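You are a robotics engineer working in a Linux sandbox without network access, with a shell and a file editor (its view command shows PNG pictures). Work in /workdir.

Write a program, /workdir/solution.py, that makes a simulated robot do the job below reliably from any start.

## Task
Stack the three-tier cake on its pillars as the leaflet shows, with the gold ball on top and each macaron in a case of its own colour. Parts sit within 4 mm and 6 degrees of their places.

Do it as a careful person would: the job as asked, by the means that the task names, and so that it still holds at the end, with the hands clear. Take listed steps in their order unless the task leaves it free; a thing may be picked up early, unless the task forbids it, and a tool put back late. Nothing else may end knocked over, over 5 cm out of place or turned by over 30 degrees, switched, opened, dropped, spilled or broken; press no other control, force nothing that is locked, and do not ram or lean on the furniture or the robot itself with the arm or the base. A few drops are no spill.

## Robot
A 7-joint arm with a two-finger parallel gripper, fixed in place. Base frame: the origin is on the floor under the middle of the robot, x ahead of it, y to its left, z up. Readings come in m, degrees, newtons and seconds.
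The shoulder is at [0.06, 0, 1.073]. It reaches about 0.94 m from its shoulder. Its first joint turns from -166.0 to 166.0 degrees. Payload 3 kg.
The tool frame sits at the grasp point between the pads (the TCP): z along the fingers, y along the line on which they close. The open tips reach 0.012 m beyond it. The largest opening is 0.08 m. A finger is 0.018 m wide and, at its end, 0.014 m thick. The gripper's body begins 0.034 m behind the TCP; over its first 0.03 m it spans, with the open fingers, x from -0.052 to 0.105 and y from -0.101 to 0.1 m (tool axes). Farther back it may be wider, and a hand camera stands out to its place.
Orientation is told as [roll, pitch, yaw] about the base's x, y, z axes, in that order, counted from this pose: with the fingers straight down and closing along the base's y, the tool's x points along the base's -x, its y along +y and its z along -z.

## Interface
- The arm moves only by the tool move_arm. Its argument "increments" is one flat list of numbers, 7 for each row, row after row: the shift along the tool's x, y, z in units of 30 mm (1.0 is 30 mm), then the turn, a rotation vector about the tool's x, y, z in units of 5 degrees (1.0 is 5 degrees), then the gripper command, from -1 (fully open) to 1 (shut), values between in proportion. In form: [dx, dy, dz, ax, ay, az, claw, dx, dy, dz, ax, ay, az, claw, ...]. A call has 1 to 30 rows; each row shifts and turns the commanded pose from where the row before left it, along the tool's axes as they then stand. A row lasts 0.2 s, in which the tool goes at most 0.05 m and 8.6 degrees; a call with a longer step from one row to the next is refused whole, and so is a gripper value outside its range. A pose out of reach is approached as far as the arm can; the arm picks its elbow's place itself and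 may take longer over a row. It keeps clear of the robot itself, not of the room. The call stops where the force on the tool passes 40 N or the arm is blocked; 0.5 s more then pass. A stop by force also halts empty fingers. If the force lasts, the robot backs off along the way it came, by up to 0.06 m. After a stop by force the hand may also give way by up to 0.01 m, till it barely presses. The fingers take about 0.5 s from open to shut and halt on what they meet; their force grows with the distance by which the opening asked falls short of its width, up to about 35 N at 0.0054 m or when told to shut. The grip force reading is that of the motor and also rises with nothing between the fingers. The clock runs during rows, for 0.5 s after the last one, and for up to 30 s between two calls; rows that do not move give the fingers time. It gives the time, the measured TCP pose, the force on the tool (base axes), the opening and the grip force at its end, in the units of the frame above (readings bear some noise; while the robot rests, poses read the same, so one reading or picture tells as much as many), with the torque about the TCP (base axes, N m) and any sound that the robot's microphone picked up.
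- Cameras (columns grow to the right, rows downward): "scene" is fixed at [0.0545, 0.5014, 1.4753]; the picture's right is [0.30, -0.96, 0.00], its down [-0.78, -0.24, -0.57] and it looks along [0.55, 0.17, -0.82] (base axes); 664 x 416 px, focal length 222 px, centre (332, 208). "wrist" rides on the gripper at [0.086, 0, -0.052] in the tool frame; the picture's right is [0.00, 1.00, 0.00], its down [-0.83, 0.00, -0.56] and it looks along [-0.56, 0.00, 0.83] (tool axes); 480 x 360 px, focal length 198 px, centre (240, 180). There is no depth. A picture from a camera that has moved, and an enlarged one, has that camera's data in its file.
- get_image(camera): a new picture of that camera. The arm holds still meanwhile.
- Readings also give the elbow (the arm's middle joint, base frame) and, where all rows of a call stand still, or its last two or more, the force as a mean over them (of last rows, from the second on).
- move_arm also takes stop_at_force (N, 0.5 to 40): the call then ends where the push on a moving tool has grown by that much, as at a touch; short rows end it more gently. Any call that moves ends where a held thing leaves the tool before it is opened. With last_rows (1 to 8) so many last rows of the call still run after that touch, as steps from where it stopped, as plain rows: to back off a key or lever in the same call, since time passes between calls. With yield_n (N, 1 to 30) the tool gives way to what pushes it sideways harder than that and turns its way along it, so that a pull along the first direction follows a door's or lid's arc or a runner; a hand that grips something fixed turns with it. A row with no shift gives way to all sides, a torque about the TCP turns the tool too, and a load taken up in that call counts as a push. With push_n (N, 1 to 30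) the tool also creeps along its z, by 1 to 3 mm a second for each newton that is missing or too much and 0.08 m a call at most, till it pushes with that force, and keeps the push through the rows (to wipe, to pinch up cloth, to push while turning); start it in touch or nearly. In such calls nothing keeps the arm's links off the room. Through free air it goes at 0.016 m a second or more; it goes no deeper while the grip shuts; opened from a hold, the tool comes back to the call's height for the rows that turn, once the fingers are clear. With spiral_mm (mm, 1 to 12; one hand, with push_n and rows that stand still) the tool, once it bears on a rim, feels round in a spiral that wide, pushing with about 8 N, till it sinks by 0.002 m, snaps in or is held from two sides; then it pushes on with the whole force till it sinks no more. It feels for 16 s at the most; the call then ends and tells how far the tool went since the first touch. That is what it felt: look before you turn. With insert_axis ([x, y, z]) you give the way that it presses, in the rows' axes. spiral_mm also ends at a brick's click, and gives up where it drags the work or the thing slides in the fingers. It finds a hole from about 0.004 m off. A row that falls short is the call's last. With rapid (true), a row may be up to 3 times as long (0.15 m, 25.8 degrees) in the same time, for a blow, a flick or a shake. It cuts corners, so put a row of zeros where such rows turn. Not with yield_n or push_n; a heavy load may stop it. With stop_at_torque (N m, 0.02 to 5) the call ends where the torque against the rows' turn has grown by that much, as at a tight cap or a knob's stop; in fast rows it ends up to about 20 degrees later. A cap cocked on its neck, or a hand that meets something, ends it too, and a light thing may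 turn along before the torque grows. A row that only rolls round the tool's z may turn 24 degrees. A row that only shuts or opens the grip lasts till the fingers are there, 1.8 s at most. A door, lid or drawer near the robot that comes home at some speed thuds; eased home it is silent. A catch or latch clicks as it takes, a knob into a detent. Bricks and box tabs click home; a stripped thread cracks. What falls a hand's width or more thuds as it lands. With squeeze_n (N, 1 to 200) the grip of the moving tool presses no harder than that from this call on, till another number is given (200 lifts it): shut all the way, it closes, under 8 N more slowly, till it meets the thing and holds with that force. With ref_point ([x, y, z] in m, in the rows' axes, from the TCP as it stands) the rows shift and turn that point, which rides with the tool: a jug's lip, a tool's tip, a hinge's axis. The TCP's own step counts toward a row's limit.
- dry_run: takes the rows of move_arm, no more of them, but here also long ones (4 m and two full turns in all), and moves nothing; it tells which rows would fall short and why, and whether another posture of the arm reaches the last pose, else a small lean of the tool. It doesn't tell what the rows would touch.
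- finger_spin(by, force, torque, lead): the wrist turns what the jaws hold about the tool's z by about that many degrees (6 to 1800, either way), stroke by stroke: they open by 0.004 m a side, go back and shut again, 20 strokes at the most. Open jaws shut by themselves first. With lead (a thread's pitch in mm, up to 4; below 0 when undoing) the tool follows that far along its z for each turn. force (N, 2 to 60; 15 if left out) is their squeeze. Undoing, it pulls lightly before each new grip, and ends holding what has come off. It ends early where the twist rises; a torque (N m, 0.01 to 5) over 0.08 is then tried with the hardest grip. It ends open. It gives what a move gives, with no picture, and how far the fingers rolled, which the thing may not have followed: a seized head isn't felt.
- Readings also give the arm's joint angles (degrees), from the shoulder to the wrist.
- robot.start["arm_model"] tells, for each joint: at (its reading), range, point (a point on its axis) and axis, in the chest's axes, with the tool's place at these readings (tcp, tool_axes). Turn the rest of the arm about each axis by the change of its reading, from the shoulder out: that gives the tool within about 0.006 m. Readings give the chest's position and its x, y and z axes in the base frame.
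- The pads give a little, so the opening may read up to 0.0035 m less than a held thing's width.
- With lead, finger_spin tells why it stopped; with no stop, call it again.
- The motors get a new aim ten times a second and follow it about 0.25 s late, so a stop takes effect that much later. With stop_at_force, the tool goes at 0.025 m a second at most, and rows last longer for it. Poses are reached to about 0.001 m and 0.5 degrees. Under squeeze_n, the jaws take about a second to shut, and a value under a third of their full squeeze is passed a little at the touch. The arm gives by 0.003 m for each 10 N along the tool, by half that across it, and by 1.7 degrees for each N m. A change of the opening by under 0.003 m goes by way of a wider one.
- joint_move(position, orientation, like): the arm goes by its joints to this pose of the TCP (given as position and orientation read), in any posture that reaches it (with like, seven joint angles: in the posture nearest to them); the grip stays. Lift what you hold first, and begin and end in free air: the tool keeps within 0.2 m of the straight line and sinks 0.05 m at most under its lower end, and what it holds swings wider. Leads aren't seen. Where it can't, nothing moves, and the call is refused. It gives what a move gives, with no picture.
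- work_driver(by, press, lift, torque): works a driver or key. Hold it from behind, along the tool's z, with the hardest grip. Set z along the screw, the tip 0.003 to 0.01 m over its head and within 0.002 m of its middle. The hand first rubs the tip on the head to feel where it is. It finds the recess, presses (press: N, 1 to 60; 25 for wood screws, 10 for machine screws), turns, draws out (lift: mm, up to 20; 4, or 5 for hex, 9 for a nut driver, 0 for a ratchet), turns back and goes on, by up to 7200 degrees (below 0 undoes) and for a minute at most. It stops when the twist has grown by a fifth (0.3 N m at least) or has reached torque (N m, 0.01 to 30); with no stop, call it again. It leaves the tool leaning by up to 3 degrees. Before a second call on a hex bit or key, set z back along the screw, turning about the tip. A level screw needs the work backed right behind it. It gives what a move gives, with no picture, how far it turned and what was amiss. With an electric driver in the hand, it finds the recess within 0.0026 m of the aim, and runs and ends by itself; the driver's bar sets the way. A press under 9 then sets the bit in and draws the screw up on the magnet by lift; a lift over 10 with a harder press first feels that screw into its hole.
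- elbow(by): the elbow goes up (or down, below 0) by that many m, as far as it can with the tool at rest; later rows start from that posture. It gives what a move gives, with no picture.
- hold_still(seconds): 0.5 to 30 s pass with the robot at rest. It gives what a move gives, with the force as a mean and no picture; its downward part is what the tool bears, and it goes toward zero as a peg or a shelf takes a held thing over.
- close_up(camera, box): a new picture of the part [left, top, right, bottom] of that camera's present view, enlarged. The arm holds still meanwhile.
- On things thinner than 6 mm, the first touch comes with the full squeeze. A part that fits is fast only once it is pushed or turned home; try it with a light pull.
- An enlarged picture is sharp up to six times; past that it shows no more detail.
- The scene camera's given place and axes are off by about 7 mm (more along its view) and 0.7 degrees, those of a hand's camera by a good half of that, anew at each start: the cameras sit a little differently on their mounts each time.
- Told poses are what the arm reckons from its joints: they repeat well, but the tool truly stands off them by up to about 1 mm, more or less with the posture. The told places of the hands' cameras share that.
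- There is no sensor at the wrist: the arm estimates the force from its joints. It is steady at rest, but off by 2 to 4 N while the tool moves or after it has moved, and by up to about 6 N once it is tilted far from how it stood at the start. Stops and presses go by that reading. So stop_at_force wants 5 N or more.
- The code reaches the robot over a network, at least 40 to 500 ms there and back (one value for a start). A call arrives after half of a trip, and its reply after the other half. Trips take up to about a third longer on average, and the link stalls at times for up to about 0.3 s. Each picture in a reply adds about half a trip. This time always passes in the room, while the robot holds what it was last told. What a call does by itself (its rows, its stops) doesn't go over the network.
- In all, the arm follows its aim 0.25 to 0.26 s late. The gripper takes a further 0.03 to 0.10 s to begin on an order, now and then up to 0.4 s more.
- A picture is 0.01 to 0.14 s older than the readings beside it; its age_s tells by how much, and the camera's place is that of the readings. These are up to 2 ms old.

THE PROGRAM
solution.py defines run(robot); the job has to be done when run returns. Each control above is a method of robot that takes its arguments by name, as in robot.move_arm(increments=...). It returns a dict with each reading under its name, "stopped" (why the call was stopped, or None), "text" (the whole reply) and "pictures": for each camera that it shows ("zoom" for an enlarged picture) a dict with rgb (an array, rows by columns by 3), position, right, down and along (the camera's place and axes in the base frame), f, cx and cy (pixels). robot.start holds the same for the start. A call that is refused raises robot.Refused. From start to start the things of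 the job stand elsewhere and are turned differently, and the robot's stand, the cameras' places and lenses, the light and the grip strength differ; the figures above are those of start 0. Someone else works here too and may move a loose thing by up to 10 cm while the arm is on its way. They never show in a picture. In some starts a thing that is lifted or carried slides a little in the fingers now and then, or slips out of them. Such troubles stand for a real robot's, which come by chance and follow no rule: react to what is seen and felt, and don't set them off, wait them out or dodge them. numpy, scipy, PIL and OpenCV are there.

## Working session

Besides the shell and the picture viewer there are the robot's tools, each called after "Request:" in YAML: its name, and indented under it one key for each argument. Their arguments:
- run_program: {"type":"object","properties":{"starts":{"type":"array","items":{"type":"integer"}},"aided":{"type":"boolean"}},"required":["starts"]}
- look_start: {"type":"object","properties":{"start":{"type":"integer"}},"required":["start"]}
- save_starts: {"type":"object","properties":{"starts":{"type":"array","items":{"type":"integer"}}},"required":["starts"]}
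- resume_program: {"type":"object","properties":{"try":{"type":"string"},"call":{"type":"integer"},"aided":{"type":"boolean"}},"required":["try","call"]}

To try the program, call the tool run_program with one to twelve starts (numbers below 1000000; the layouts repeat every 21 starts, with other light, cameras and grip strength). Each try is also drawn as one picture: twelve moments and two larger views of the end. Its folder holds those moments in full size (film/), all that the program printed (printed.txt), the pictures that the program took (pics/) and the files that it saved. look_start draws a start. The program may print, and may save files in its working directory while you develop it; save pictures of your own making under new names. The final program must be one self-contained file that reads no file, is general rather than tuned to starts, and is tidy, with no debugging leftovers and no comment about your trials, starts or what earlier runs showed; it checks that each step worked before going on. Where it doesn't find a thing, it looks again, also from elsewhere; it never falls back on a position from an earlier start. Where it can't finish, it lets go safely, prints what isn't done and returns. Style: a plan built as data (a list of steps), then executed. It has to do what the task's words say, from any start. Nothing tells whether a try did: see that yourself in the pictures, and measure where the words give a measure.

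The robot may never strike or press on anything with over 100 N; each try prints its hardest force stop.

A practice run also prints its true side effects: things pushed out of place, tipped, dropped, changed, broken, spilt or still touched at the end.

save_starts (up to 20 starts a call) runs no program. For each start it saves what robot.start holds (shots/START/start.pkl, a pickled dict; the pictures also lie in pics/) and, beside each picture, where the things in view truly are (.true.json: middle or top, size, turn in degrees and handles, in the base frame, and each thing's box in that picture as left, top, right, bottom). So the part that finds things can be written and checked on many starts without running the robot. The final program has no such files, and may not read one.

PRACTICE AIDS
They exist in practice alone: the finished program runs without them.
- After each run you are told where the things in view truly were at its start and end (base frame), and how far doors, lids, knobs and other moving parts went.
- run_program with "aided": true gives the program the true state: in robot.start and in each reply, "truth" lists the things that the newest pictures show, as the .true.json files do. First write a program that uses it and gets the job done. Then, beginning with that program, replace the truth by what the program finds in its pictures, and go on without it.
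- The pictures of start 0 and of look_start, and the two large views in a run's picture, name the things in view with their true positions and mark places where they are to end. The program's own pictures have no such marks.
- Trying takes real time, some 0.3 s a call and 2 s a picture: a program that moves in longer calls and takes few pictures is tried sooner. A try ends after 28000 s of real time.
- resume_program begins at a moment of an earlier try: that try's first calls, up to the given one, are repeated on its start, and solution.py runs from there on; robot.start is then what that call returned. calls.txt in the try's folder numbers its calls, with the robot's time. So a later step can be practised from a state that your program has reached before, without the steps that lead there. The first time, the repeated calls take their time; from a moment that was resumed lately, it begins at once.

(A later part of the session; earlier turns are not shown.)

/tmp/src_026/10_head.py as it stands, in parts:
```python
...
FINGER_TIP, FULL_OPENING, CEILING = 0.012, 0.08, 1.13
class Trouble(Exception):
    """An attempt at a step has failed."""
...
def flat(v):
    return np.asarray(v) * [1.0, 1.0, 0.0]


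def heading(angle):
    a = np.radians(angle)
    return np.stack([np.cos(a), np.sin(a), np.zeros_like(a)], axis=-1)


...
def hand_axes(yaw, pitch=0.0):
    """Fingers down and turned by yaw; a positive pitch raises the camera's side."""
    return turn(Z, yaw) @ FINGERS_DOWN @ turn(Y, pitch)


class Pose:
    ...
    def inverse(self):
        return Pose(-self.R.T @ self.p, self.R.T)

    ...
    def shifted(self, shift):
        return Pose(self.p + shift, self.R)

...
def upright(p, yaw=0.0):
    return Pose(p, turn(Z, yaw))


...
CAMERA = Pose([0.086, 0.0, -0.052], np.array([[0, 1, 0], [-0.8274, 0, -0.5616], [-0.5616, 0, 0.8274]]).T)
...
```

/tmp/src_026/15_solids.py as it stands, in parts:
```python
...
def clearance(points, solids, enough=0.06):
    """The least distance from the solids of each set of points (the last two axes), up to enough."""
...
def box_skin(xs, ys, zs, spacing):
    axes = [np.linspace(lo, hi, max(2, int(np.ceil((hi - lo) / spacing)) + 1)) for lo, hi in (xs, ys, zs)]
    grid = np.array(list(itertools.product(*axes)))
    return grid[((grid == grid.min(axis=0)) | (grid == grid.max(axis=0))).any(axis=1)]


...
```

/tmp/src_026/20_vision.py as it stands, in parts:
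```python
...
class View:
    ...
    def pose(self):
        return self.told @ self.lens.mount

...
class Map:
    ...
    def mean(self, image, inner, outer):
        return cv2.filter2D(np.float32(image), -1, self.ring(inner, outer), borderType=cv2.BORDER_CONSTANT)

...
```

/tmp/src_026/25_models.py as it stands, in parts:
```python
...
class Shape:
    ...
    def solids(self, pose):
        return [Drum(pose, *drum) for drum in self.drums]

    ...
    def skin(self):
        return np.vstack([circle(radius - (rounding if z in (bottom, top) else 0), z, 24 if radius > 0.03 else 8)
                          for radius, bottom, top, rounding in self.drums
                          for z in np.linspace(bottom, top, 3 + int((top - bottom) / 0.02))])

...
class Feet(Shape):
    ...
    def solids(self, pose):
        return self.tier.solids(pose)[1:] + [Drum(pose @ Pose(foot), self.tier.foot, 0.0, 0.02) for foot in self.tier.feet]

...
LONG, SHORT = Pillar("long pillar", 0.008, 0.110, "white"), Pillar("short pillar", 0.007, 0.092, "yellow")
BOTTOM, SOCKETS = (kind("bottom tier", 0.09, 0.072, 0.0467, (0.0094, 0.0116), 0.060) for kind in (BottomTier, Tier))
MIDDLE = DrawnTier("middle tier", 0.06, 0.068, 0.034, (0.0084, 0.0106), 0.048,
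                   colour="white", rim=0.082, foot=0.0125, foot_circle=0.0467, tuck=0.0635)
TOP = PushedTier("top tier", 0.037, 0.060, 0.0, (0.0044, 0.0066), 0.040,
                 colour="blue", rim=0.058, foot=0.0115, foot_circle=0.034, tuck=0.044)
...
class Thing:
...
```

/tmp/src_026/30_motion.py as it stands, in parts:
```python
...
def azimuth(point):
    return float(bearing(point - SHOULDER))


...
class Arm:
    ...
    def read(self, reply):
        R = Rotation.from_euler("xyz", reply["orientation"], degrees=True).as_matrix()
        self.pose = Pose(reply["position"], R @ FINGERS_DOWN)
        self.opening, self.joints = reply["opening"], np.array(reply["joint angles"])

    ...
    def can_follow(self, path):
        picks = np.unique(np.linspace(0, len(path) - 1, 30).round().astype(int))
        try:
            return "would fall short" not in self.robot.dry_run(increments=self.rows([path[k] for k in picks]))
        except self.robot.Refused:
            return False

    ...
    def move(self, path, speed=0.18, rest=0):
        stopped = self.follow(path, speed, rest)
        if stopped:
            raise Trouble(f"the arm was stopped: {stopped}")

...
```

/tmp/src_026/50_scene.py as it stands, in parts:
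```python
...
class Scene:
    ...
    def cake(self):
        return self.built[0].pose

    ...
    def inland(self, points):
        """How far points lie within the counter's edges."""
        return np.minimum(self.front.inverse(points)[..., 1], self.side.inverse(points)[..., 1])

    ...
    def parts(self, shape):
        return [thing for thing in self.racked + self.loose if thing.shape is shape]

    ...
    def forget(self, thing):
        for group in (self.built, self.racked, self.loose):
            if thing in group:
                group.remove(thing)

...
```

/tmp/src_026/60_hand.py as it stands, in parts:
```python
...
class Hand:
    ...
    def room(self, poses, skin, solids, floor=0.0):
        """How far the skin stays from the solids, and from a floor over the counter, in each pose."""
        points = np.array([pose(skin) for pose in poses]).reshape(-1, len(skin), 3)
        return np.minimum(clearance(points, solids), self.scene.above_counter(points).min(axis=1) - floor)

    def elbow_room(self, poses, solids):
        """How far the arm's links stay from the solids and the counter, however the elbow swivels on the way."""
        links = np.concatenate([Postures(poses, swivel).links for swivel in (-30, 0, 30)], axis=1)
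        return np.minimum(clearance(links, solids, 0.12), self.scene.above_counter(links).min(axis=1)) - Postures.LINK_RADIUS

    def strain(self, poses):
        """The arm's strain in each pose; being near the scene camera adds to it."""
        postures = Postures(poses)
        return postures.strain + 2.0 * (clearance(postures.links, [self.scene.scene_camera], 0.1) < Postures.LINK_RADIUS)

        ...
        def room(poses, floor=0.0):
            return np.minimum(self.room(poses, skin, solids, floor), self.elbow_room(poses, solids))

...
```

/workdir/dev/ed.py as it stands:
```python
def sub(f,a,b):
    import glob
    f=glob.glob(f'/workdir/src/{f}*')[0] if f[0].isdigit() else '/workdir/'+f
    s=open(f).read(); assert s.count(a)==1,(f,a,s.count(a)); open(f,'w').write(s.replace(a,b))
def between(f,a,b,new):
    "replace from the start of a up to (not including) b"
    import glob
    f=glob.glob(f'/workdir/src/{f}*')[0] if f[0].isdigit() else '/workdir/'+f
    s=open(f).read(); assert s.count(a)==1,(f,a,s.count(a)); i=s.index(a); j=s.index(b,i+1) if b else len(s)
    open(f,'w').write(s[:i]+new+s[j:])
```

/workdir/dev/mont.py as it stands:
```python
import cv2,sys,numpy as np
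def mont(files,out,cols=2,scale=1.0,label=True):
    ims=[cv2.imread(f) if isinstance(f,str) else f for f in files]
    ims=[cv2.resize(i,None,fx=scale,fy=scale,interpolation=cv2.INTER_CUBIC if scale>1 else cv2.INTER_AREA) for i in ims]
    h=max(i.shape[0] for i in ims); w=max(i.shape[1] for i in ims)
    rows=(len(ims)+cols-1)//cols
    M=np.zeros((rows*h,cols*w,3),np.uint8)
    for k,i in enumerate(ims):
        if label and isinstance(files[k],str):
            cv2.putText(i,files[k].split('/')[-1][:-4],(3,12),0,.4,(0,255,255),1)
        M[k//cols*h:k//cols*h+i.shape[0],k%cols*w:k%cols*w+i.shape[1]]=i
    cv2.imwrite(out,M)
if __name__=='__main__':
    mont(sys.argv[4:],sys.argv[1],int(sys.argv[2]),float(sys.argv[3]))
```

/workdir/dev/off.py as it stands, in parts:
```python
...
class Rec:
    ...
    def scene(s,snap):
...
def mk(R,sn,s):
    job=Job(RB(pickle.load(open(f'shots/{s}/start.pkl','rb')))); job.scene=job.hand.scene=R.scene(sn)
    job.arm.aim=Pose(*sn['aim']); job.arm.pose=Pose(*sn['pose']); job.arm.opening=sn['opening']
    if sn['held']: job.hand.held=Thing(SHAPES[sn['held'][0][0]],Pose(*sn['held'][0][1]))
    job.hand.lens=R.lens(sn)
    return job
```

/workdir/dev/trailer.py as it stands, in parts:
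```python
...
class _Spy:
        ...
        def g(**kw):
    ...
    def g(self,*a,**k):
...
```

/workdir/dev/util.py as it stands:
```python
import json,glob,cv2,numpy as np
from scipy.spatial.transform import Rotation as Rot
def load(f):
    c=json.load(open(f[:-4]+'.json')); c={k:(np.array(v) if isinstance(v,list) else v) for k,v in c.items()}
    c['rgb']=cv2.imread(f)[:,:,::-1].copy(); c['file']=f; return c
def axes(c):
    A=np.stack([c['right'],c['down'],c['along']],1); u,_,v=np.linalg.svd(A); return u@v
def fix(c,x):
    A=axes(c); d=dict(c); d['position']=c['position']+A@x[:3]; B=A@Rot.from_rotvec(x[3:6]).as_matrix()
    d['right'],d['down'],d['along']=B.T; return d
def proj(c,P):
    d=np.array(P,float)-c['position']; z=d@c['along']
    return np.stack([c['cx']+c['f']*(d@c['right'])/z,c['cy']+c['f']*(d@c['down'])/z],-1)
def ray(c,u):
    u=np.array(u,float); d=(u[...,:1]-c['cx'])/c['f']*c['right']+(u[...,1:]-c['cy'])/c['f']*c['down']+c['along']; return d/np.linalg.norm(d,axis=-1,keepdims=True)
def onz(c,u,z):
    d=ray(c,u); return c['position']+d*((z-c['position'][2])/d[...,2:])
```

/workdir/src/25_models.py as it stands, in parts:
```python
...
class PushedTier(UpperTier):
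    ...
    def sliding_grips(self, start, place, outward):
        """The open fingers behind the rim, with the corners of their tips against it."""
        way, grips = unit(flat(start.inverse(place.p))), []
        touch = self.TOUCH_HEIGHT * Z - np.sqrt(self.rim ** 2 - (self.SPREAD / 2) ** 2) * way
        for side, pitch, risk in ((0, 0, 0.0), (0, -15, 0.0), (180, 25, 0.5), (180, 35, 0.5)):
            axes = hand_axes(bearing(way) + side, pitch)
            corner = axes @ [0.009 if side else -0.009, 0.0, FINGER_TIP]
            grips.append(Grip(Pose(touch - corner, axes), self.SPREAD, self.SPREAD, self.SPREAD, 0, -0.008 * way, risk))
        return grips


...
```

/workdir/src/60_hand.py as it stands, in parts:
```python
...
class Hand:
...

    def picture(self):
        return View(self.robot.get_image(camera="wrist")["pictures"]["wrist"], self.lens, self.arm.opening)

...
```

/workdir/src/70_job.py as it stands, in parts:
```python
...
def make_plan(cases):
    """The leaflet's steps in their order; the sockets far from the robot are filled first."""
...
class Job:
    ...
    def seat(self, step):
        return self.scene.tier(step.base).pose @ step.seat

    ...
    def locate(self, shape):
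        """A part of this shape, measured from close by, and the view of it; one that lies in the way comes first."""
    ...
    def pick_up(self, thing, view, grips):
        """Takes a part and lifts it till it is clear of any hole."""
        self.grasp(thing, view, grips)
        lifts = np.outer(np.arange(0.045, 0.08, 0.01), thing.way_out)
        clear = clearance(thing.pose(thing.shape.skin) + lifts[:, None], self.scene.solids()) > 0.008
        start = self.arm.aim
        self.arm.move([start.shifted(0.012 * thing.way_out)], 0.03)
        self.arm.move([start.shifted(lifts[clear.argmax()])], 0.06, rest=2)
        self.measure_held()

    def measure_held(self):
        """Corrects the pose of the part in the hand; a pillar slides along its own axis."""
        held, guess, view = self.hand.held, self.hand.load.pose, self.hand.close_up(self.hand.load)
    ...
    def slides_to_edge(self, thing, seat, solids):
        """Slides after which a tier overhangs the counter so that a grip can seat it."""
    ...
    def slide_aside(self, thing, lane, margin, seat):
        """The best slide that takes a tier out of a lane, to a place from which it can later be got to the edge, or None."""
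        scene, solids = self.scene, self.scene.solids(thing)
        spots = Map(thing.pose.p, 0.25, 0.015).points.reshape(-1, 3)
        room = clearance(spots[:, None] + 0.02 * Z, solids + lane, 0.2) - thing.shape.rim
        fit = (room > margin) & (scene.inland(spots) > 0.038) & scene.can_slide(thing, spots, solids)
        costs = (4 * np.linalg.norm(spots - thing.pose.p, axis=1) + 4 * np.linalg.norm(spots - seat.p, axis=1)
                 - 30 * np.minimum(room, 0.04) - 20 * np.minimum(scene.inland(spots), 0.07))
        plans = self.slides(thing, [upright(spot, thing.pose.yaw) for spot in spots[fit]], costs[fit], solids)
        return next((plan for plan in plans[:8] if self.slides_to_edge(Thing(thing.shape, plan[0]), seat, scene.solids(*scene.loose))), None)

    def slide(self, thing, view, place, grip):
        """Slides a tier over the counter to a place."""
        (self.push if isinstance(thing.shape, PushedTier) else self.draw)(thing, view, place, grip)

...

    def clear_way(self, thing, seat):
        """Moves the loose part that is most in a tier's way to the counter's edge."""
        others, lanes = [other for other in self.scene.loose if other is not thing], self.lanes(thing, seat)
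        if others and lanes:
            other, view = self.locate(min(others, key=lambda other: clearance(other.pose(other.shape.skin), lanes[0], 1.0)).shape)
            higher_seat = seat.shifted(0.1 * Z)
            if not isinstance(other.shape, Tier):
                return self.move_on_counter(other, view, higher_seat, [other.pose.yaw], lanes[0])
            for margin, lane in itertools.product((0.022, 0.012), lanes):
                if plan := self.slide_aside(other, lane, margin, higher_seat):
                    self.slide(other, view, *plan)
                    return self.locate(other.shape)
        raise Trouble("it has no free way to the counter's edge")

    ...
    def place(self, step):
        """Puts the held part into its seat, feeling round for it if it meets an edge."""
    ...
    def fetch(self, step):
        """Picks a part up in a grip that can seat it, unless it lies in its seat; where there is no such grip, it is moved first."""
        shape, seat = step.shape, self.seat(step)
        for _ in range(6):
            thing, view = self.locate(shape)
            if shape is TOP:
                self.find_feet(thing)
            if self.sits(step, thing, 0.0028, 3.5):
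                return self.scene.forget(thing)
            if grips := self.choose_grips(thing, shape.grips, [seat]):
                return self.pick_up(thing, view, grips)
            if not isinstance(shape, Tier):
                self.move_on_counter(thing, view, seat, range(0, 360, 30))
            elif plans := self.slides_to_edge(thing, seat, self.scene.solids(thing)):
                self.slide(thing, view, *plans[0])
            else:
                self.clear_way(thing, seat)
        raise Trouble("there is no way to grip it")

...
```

View /workdir/runs/026_start63/film.png

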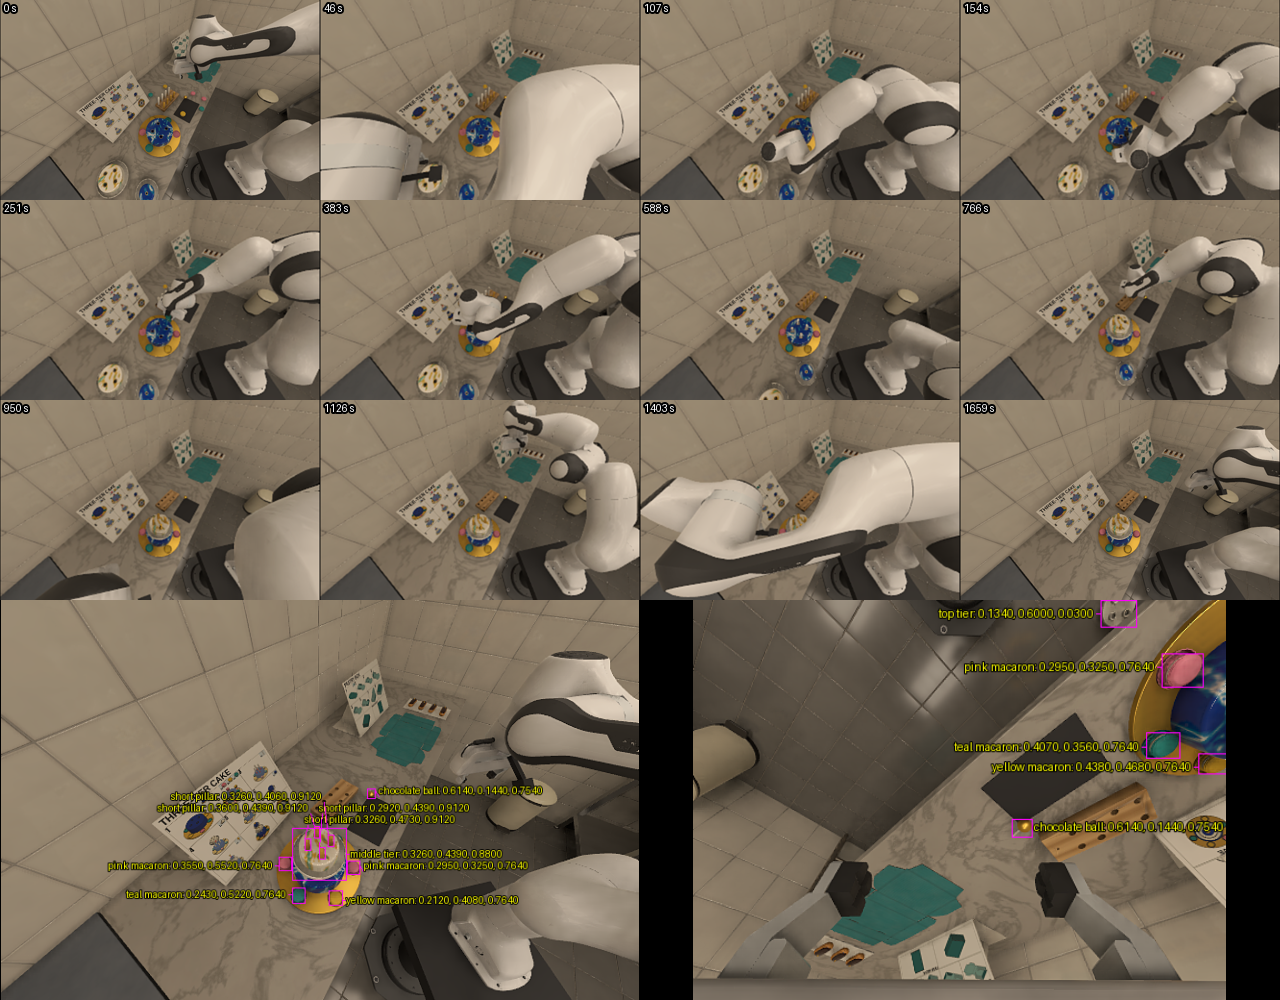

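```bash
cd /workdir; export OMP_NUM_THREADS=1; cat > /tmp/q.py <<'E'
exec(open('/workdir/dev/off.py').read())
way=X; touch = TOP.TOUCH_HEIGHT * Z - np.sqrt(TOP.rim ** 2 - (TOP.SPREAD / 2) ** 2) * way
dense=np.vstack([box_skin((-0.019, 0.019), (-0.1, 0.1), (-0.046, -0.034), 0.003),box_skin((-0.053, -0.028), (-0.016, 0.016), (-0.085, -0.044), 0.003),box_skin((0.072, 0.11), (-0.016, 0.016), (-0.083, -0.046), 0.003),box_skin((-0.031, 0.031), (-0.103, 0.103), (-0.12, -0.075), 0.005)])
for side,pitch in ((0,0),(0,4),(0,8),(0,12),(180,0),(180,-5),(180,10),(180,25)):
    axes = hand_axes(side, pitch); corner = axes @ [0.009 if side else -0.009, 0.0, FINGER_TIP]; p=Pose(touch-corner,axes)
    hov=p.shifted(.055*Z-.008*way)@CAMERA; l=hov.inverse(TOP.skin); px=198*l[:,:2]/l[:,2:]
    print(side,pitch,'clear',round(float(clearance(p(dense),TOP.solids(Pose())[1:]))*1e3,1),'in view',np.mean((np.abs(px)<[240,180]).all(axis=1)&(l[:,2]>0)).round(2))
E
python3 /tmp/q.py; cat dev/x_tiers.py
```

```text
0 0 clear 11.2 in view 1.0
0 4 clear 8.7 in view 1.0
0 8 clear 6.4 in view 1.0
0 12 clear 4.5 in view 1.0
180 0 clear 11.2 in view 0.8
180 -5 clear 8.1 in view 0.73
180 10 clear 17.9 in view 0.94
180 25 clear 28.1 in view 1.0

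def _run(robot):
    job=Job(robot); job.attempt('survey',job.survey); plan=make_plan(job.scene.cases); sc=job.scene
    def back():
        job.set_aside()
    def mid():
        job.fetch(plan[10]); _log('FETCHED'); job.set_aside()
    def top():
        job.fetch(plan[15]); _log('FETCHED'); job.set_aside()
    job.attempt('mid',mid)
    fake=Thing(MIDDLE,job.seat(plan[10])); job.seat=lambda step: fake.pose@step.seat
    job.attempt('top',top)
```

```bash
cd /workdir; export OMP_NUM_THREADS=1; python3 - <<'E'
exec(open('/workdir/dev/ed.py').read())
sub('25','((0, 0, 0.0), (0, -15, 0.0), (180, 25, 0.5), (180, 35, 0.5))','((0, 0, 0.0), (0, -15, 0.0), (0, 8, 0.5), (180, 10, 0.5), (180, 25, 0.5), (180, 35, 0.5))')
sub('70','''        return next((plan for plan in plans[:8] if self.slides_to_edge(Thing(thing.shape, plan[0]), seat, scene.solids(*scene.loose))), None)
''','''        for place, grip in plans[:8]:
            overshot = Thing(thing.shape, place.shifted(0.015 * heading(azimuth(place.p))))
            if self.slides_to_edge(overshot, seat, scene.solids(*scene.loose)):
                return place, grip
        return None
''')
between('70','    def clear_way(self','            other, view = self.locate(min(others','''    def clear_way(self, thing, view, seat):
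        """Moves the loose part that is most in a tier's way to the counter's edge, or the tier to where it has a way."""
        others, lanes = [other for other in self.scene.loose if other is not thing], self.lanes(thing, seat)
        if not lanes and (plan := self.slide_aside(thing, [], 0.012, seat)):
            return self.slide(thing, view, *plan)
        if others and lanes:
''')
sub('70','self.clear_way(thing, seat)','self.clear_way(thing, view, seat)')
sub('70','''        self.arm.move([start.shifted(lifts[clear.argmax()])], 0.06, rest=2)
        self.measure_held()
''','''        self.arm.move([start.shifted(lifts[clear.argmax()])], 0.06, rest=2)
        if isinstance(thing.shape, Tier):
            self.hand.come_inland()
        self.measure_held()
''')
sub('60','''    def picture(self):''','''    def come_inland(self):
        """Takes a load that overhangs the counter's edge in over the counter, as far as there is room."""
        solids, path = self.scene.solids(), [self.arm.aim.shifted(way * self.scene.front.R[:, 1]) for way in np.arange(0.0, 0.07, 0.005)]
        free = np.minimum(self.room(path, self.skin(), solids), self.elbow_room(path, solids)) > 0.015
        path = list(itertools.compress(path, np.cumprod(free & np.isfinite(self.strain(path)))))
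        if len(path) > 1 and self.arm.can_follow(path):
            self.arm.move(path, 0.06, rest=2)

    def picture(self):''')
E
cat > dev/t_plan2.py <<'E'
exec(open('/workdir/dev/off.py').read())
import multiprocessing as mp
np.set_printoptions(precision=0,suppress=True)
RUNS=sorted(glob.glob('runs/026*'))+['runs/025_start50']
def one(c):
    rng=np.random.default_rng(c); d=RUNS[c%len(RUNS)]; s=int(d.split('start')[1])%21
    R=Rec(d); it=[i for i in R.items if i['name']=='survey'][0]; sn=it['after']; job=mk(R,sn,s); sc=job.scene; cake=sc.cake
    plan=make_plan([('pink',BOTTOM.CASE_CIRCLE*heading(15+60.*k)+.012*Z) for k in range(6)])
    sc.loose=[t for t in sc.loose if not isinstance(t.shape,Macaron)]
    sc.built+=[Thing(p.shape,cake@p.seat) for p in plan[:10]]; sc.racked=[t for t in sc.racked if t.shape is not LONG]
    mid=sc.parts(MIDDLE)[0]; top=sc.parts(TOP)[0]; F=sc.front.inverse
    for t in (mid,top):
        for _ in range(200):
            p=t.pose.p+heading(rng.uniform(0,360))*rng.uniform(0,.1)*(rng.random()<.6)
            if sc.inland(p)>t.shape.rim*.7 and clearance((p+.01*Z)[None],sc.solids(t),.2)>t.shape.rim+.01: break
        t.pose=upright(p,rng.uniform(0,360))
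    out=[f'{c} L{s} mid {F(mid.pose.p)[:2]*1e3} top {F(top.pose.p)[:2]*1e3}']; bad=False
    job.locate=lambda sh:(sc.parts(sh)[0],None)
    job.find_feet=lambda th:None
    def pk(th,v,g):
        job.th=th
        if not g: raise Trouble('no grips')
        if isinstance(th.shape,Tier):
            h=job.hand; h.arm.aim=h.arm.pose=(th.pose@g[0].pose).shifted(.045*Z); h.arm.opening=.014; h.held=Thing(th.shape,g[0].pose.inverse); sc.forget(th)
            h.arm.can_follow=lambda p:True; h.arm.move=lambda p,*a,**k:out.append(f'in{5*len(p)-5}'); h.come_inland(); h.held=None
    def pd(pl): job.th.pose=pl[0]; out.append(f'{job.th.shape.name[:4]}->{F(job.th.middle)[:2]*1e3}')
    def sl(th,v,pl,g):
        out.append(f'{th.shape.name[:3]}>{F(pl.p)[:2]*1e3}'); n=th.shape is TOP
        th.pose=upright(pl.p+flat(rng.normal(size=3))*.001,pl.yaw+rng.normal()*(6 if n else 1))
    job.pick_up=pk; job.put_down=pd; job.slide=sl; t=time.process_time()
    for k in (10,15):
        for tries in range(2):
            try: job.fetch(plan[k]); break
            except (Trouble,IndexError) as e: out.append('TROUBLE '+str(e)[:22])
        else: bad=True; break
        sh=plan[k].shape; out.append('|')
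        sc.loose=[t for t in sc.loose if t.shape is not sh]; sc.built.append(Thing(sh,job.seat(plan[k])))
        if k==10: sc.built+=[Thing(p.shape,job.seat(p)) for p in plan[11:15]]; sc.racked=sc.racked[:1]
    return ('BAD ' if bad else 'ok  ')+' '.join(out)+f' [{time.process_time()-t:.0f}s]'
if __name__=='__main__':
    with mp.Pool(2) as p:
        for r in p.imap_unordered(one,[int(a) for a in sys.argv[1:]] or range(66)): print(r,flush=True)
E
timeout 500 python3 dev/t_plan2.py > /tmp/plan2.txt 2>&1; grep -c ^ok /tmp/plan2.txt; grep -v ^ok /tmp/plan2.txt | cut -c1-220; grep ^ok /tmp/plan2.txt | head -14 | cut -c1-170
```

```text
61
BAD 6 L4 mid [-359.  247.] top [-372.   95.] TROUBLE it has no free way to  TROUBLE it has no free way to  [19s]
BAD 16 L2 mid [-280.  215.] top [-237.   70.] TROUBLE it has no free way to  TROUBLE it has no free way to  [10s]
BAD 27 L2 mid [-251.  227.] top [-237.   70.] TROUBLE it has no free way to  TROUBLE it has no free way to  [18s]
BAD 37 L0 mid [-330.  241.] top [-286.   93.] TROUBLE it has no free way to  TROUBLE it has no free way to  [14s]
BAD 41 L7 mid [-354.  236.] top [-290.   97.] TROUBLE it has no free way to  TROUBLE it has no free way to  [13s]
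ok  1 L3 mid [-267.  268.] top [-374.   59.] top>[-215.   55.] mid>[-432.   46.] in40 | top>[-379.   27.] in40 | [5s]
ok  2 L5 mid [-326.  265.] top [-326.   78.] top>[-199.   64.] mid>[-401.   47.] in30 | top>[-409.   27.] in35 | [7s]
ok  0 L1 mid [-253.  251.] top [-369.  110.] top>[-433.  139.] mid>[-268.   47.] in40 | top>[-298.   27.] in35 | [12s]
ok  4 L0 mid [-345.  269.] top [-293.   76.] top>[-208.   83.] mid>[-405.   47.] in40 | top>[-164.   27.] in30 | [4s]
ok  3 L9 mid [-306.  279.] top [-250.  108.] top>[-207.   52.] mid>[-411.   47.] in40 | top>[-180.   27.] in30 | [6s]
ok  5 L2 mid [-270.  258.] top [-237.   70.] top>[-162.   46.] mid>[-330.   46.] in30 | top>[-148.   27.] in30 | [8s]
ok  7 L6 mid [-266.  264.] top [-439.  131.] mid>[-296.   46.] in35 | top>[-379.   27.] in35 | [2s]
ok  8 L7 mid [-409.  310.] top [-251.   96.] mid>[-409.   46.] in35 | top>[-206.   27.] in20 | [1s]
ok  9 L8 mid [-338.  281.] top [-293.  108.] top>[-197.   41.] mid>[-353.   46.] in40 | top>[-182.   27.] in25 | [6s]
ok  10 L8 mid [-343.  285.] top [-298.  108.] top>[-202.   42.] mid>[-373.   46.] in25 | top>[-321.   27.] in35 | [5s]
ok  12 L3 mid [-362.  321.] top [-320.   70.] top>[-235.   77.] mid>[-422.   47.] in35 | top>[-296.   27.] in20 | [5s]
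ok  11 L1 mid [-255.  277.] top [-369.  110.] top>[-444.  128.] mid>[-270.   47.] in40 | top>[-309.   27.] in20 | [8s]
ok  13 L5 mid [-326.  265.] top [-326.   78.] top>[-178.   43.] mid>[-341.   47.] in40 | top>[-164.   27.] in35 | [7s]
ok  14 L9 mid [-306.  279.] top [-258.   66.] top>[-205.   62.] mid>[-381.   46.] in25 | top>[-174.   27.] in30 | [6s]
```

```bash
cd /workdir; ls; wc src/*.py; ls dev runs; cat dev/build.sh; cat dev/ed.py
```

```text
__pycache__
dev
pics
runs
shots
solution.py
src
start0
   176    563   4745 src/10_head.py
    77    404   3563 src/15_solids.py
   298   1709  14955 src/20_vision.py
   376   2459  18925 src/25_models.py
   185   1091   9516 src/30_motion.py
   274   1930  15520 src/40_find.py
   177   1235  10737 src/50_scene.py
   179   1246  11120 src/60_hand.py
   529   3009  29007 src/70_job.py
  2271  13646 118088 total
dev:
ba.py
balldata.py
base.py
build.sh
cals.pkl
collect.py
dims.py
dims2.py
droppose.pkl
drops.py
ed.py
mont.py
off.py
sidedata.py
stats.py
t_ballheld.py
t_brink.py
t_cal.py
t_grips.py
t_held.py
t_note.py
t_plan.py
t_plan2.py
t_stick.py
t_stray.py
t_tint.py
trailer.py
util.py
v_stray.py
x_cam.py
x_drop.py
x_elbow.py
x_stand.py
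x_tiers.py

runs:
002_start3
003_start3
004_start0
005_start0
006_start0
006_start3
007_start3
008_start0
009_start0
009_start1
009_start2
009_start3
009_start4
009_start5
009_start6
009_start7
009_start8
009_start9
010_start3
011_start0
011_start5
012_start0
012_start1
012_start2
012_start3
012_start4
012_start5
012_start6
012_start7
012_start8
012_start9
013_start0
013_start3
013_start5
014_start3
014_start5
015_start0
015_start1
015_start3
015_start5
015_start7
015_start8
016_start1
016_start7
017_start0
017_start1
017_start3
017_start4
017_start7
017_start9
018_start0
019_start21
019_start22
019_start23
019_start24
019_start26
019_start27
019_start29
019_start30
020_start23
021_start0
021_start1
021_start23
021_start27
021_start3
021_start4
021_start5
021_start8
022_start0
022_start1
022_start23
022_start27
022_start3
022_start4
022_start5
022_start7
022_start8
022_start9
023_start0
024_start0
024_start3
024_start4
024_start8
025_start42
025_start43
025_start45
025_start46
025_start47
025_start48
025_start49
025_start50
026_start43
026_start45
026_start47
026_start51
026_start63
026_start65
026_start67
026_start69
026_start70
026_start71
#!/bin/bash
# build.sh [extra dev files...]
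cd /workdir; cat src/*.py "$@" > solution.py; python3 -m py_compile solution.py && wc -l solution.py
def sub(f,a,b):
    import glob
    f=glob.glob(f'/workdir/src/{f}*')[0] if f[0].isdigit() else '/workdir/'+f
    s=open(f).read(); assert s.count(a)==1,(f,a,s.count(a)); open(f,'w').write(s.replace(a,b))
def between(f,a,b,new):
    "replace from the start of a up to (not including) b"
    import glob
    f=glob.glob(f'/workdir/src/{f}*')[0] if f[0].isdigit() else '/workdir/'+f
    s=open(f).read(); assert s.count(a)==1,(f,a,s.count(a)); i=s.index(a); j=s.index(b,i+1) if b else len(s)
    open(f,'w').write(s[:i]+new+s[j:])
```

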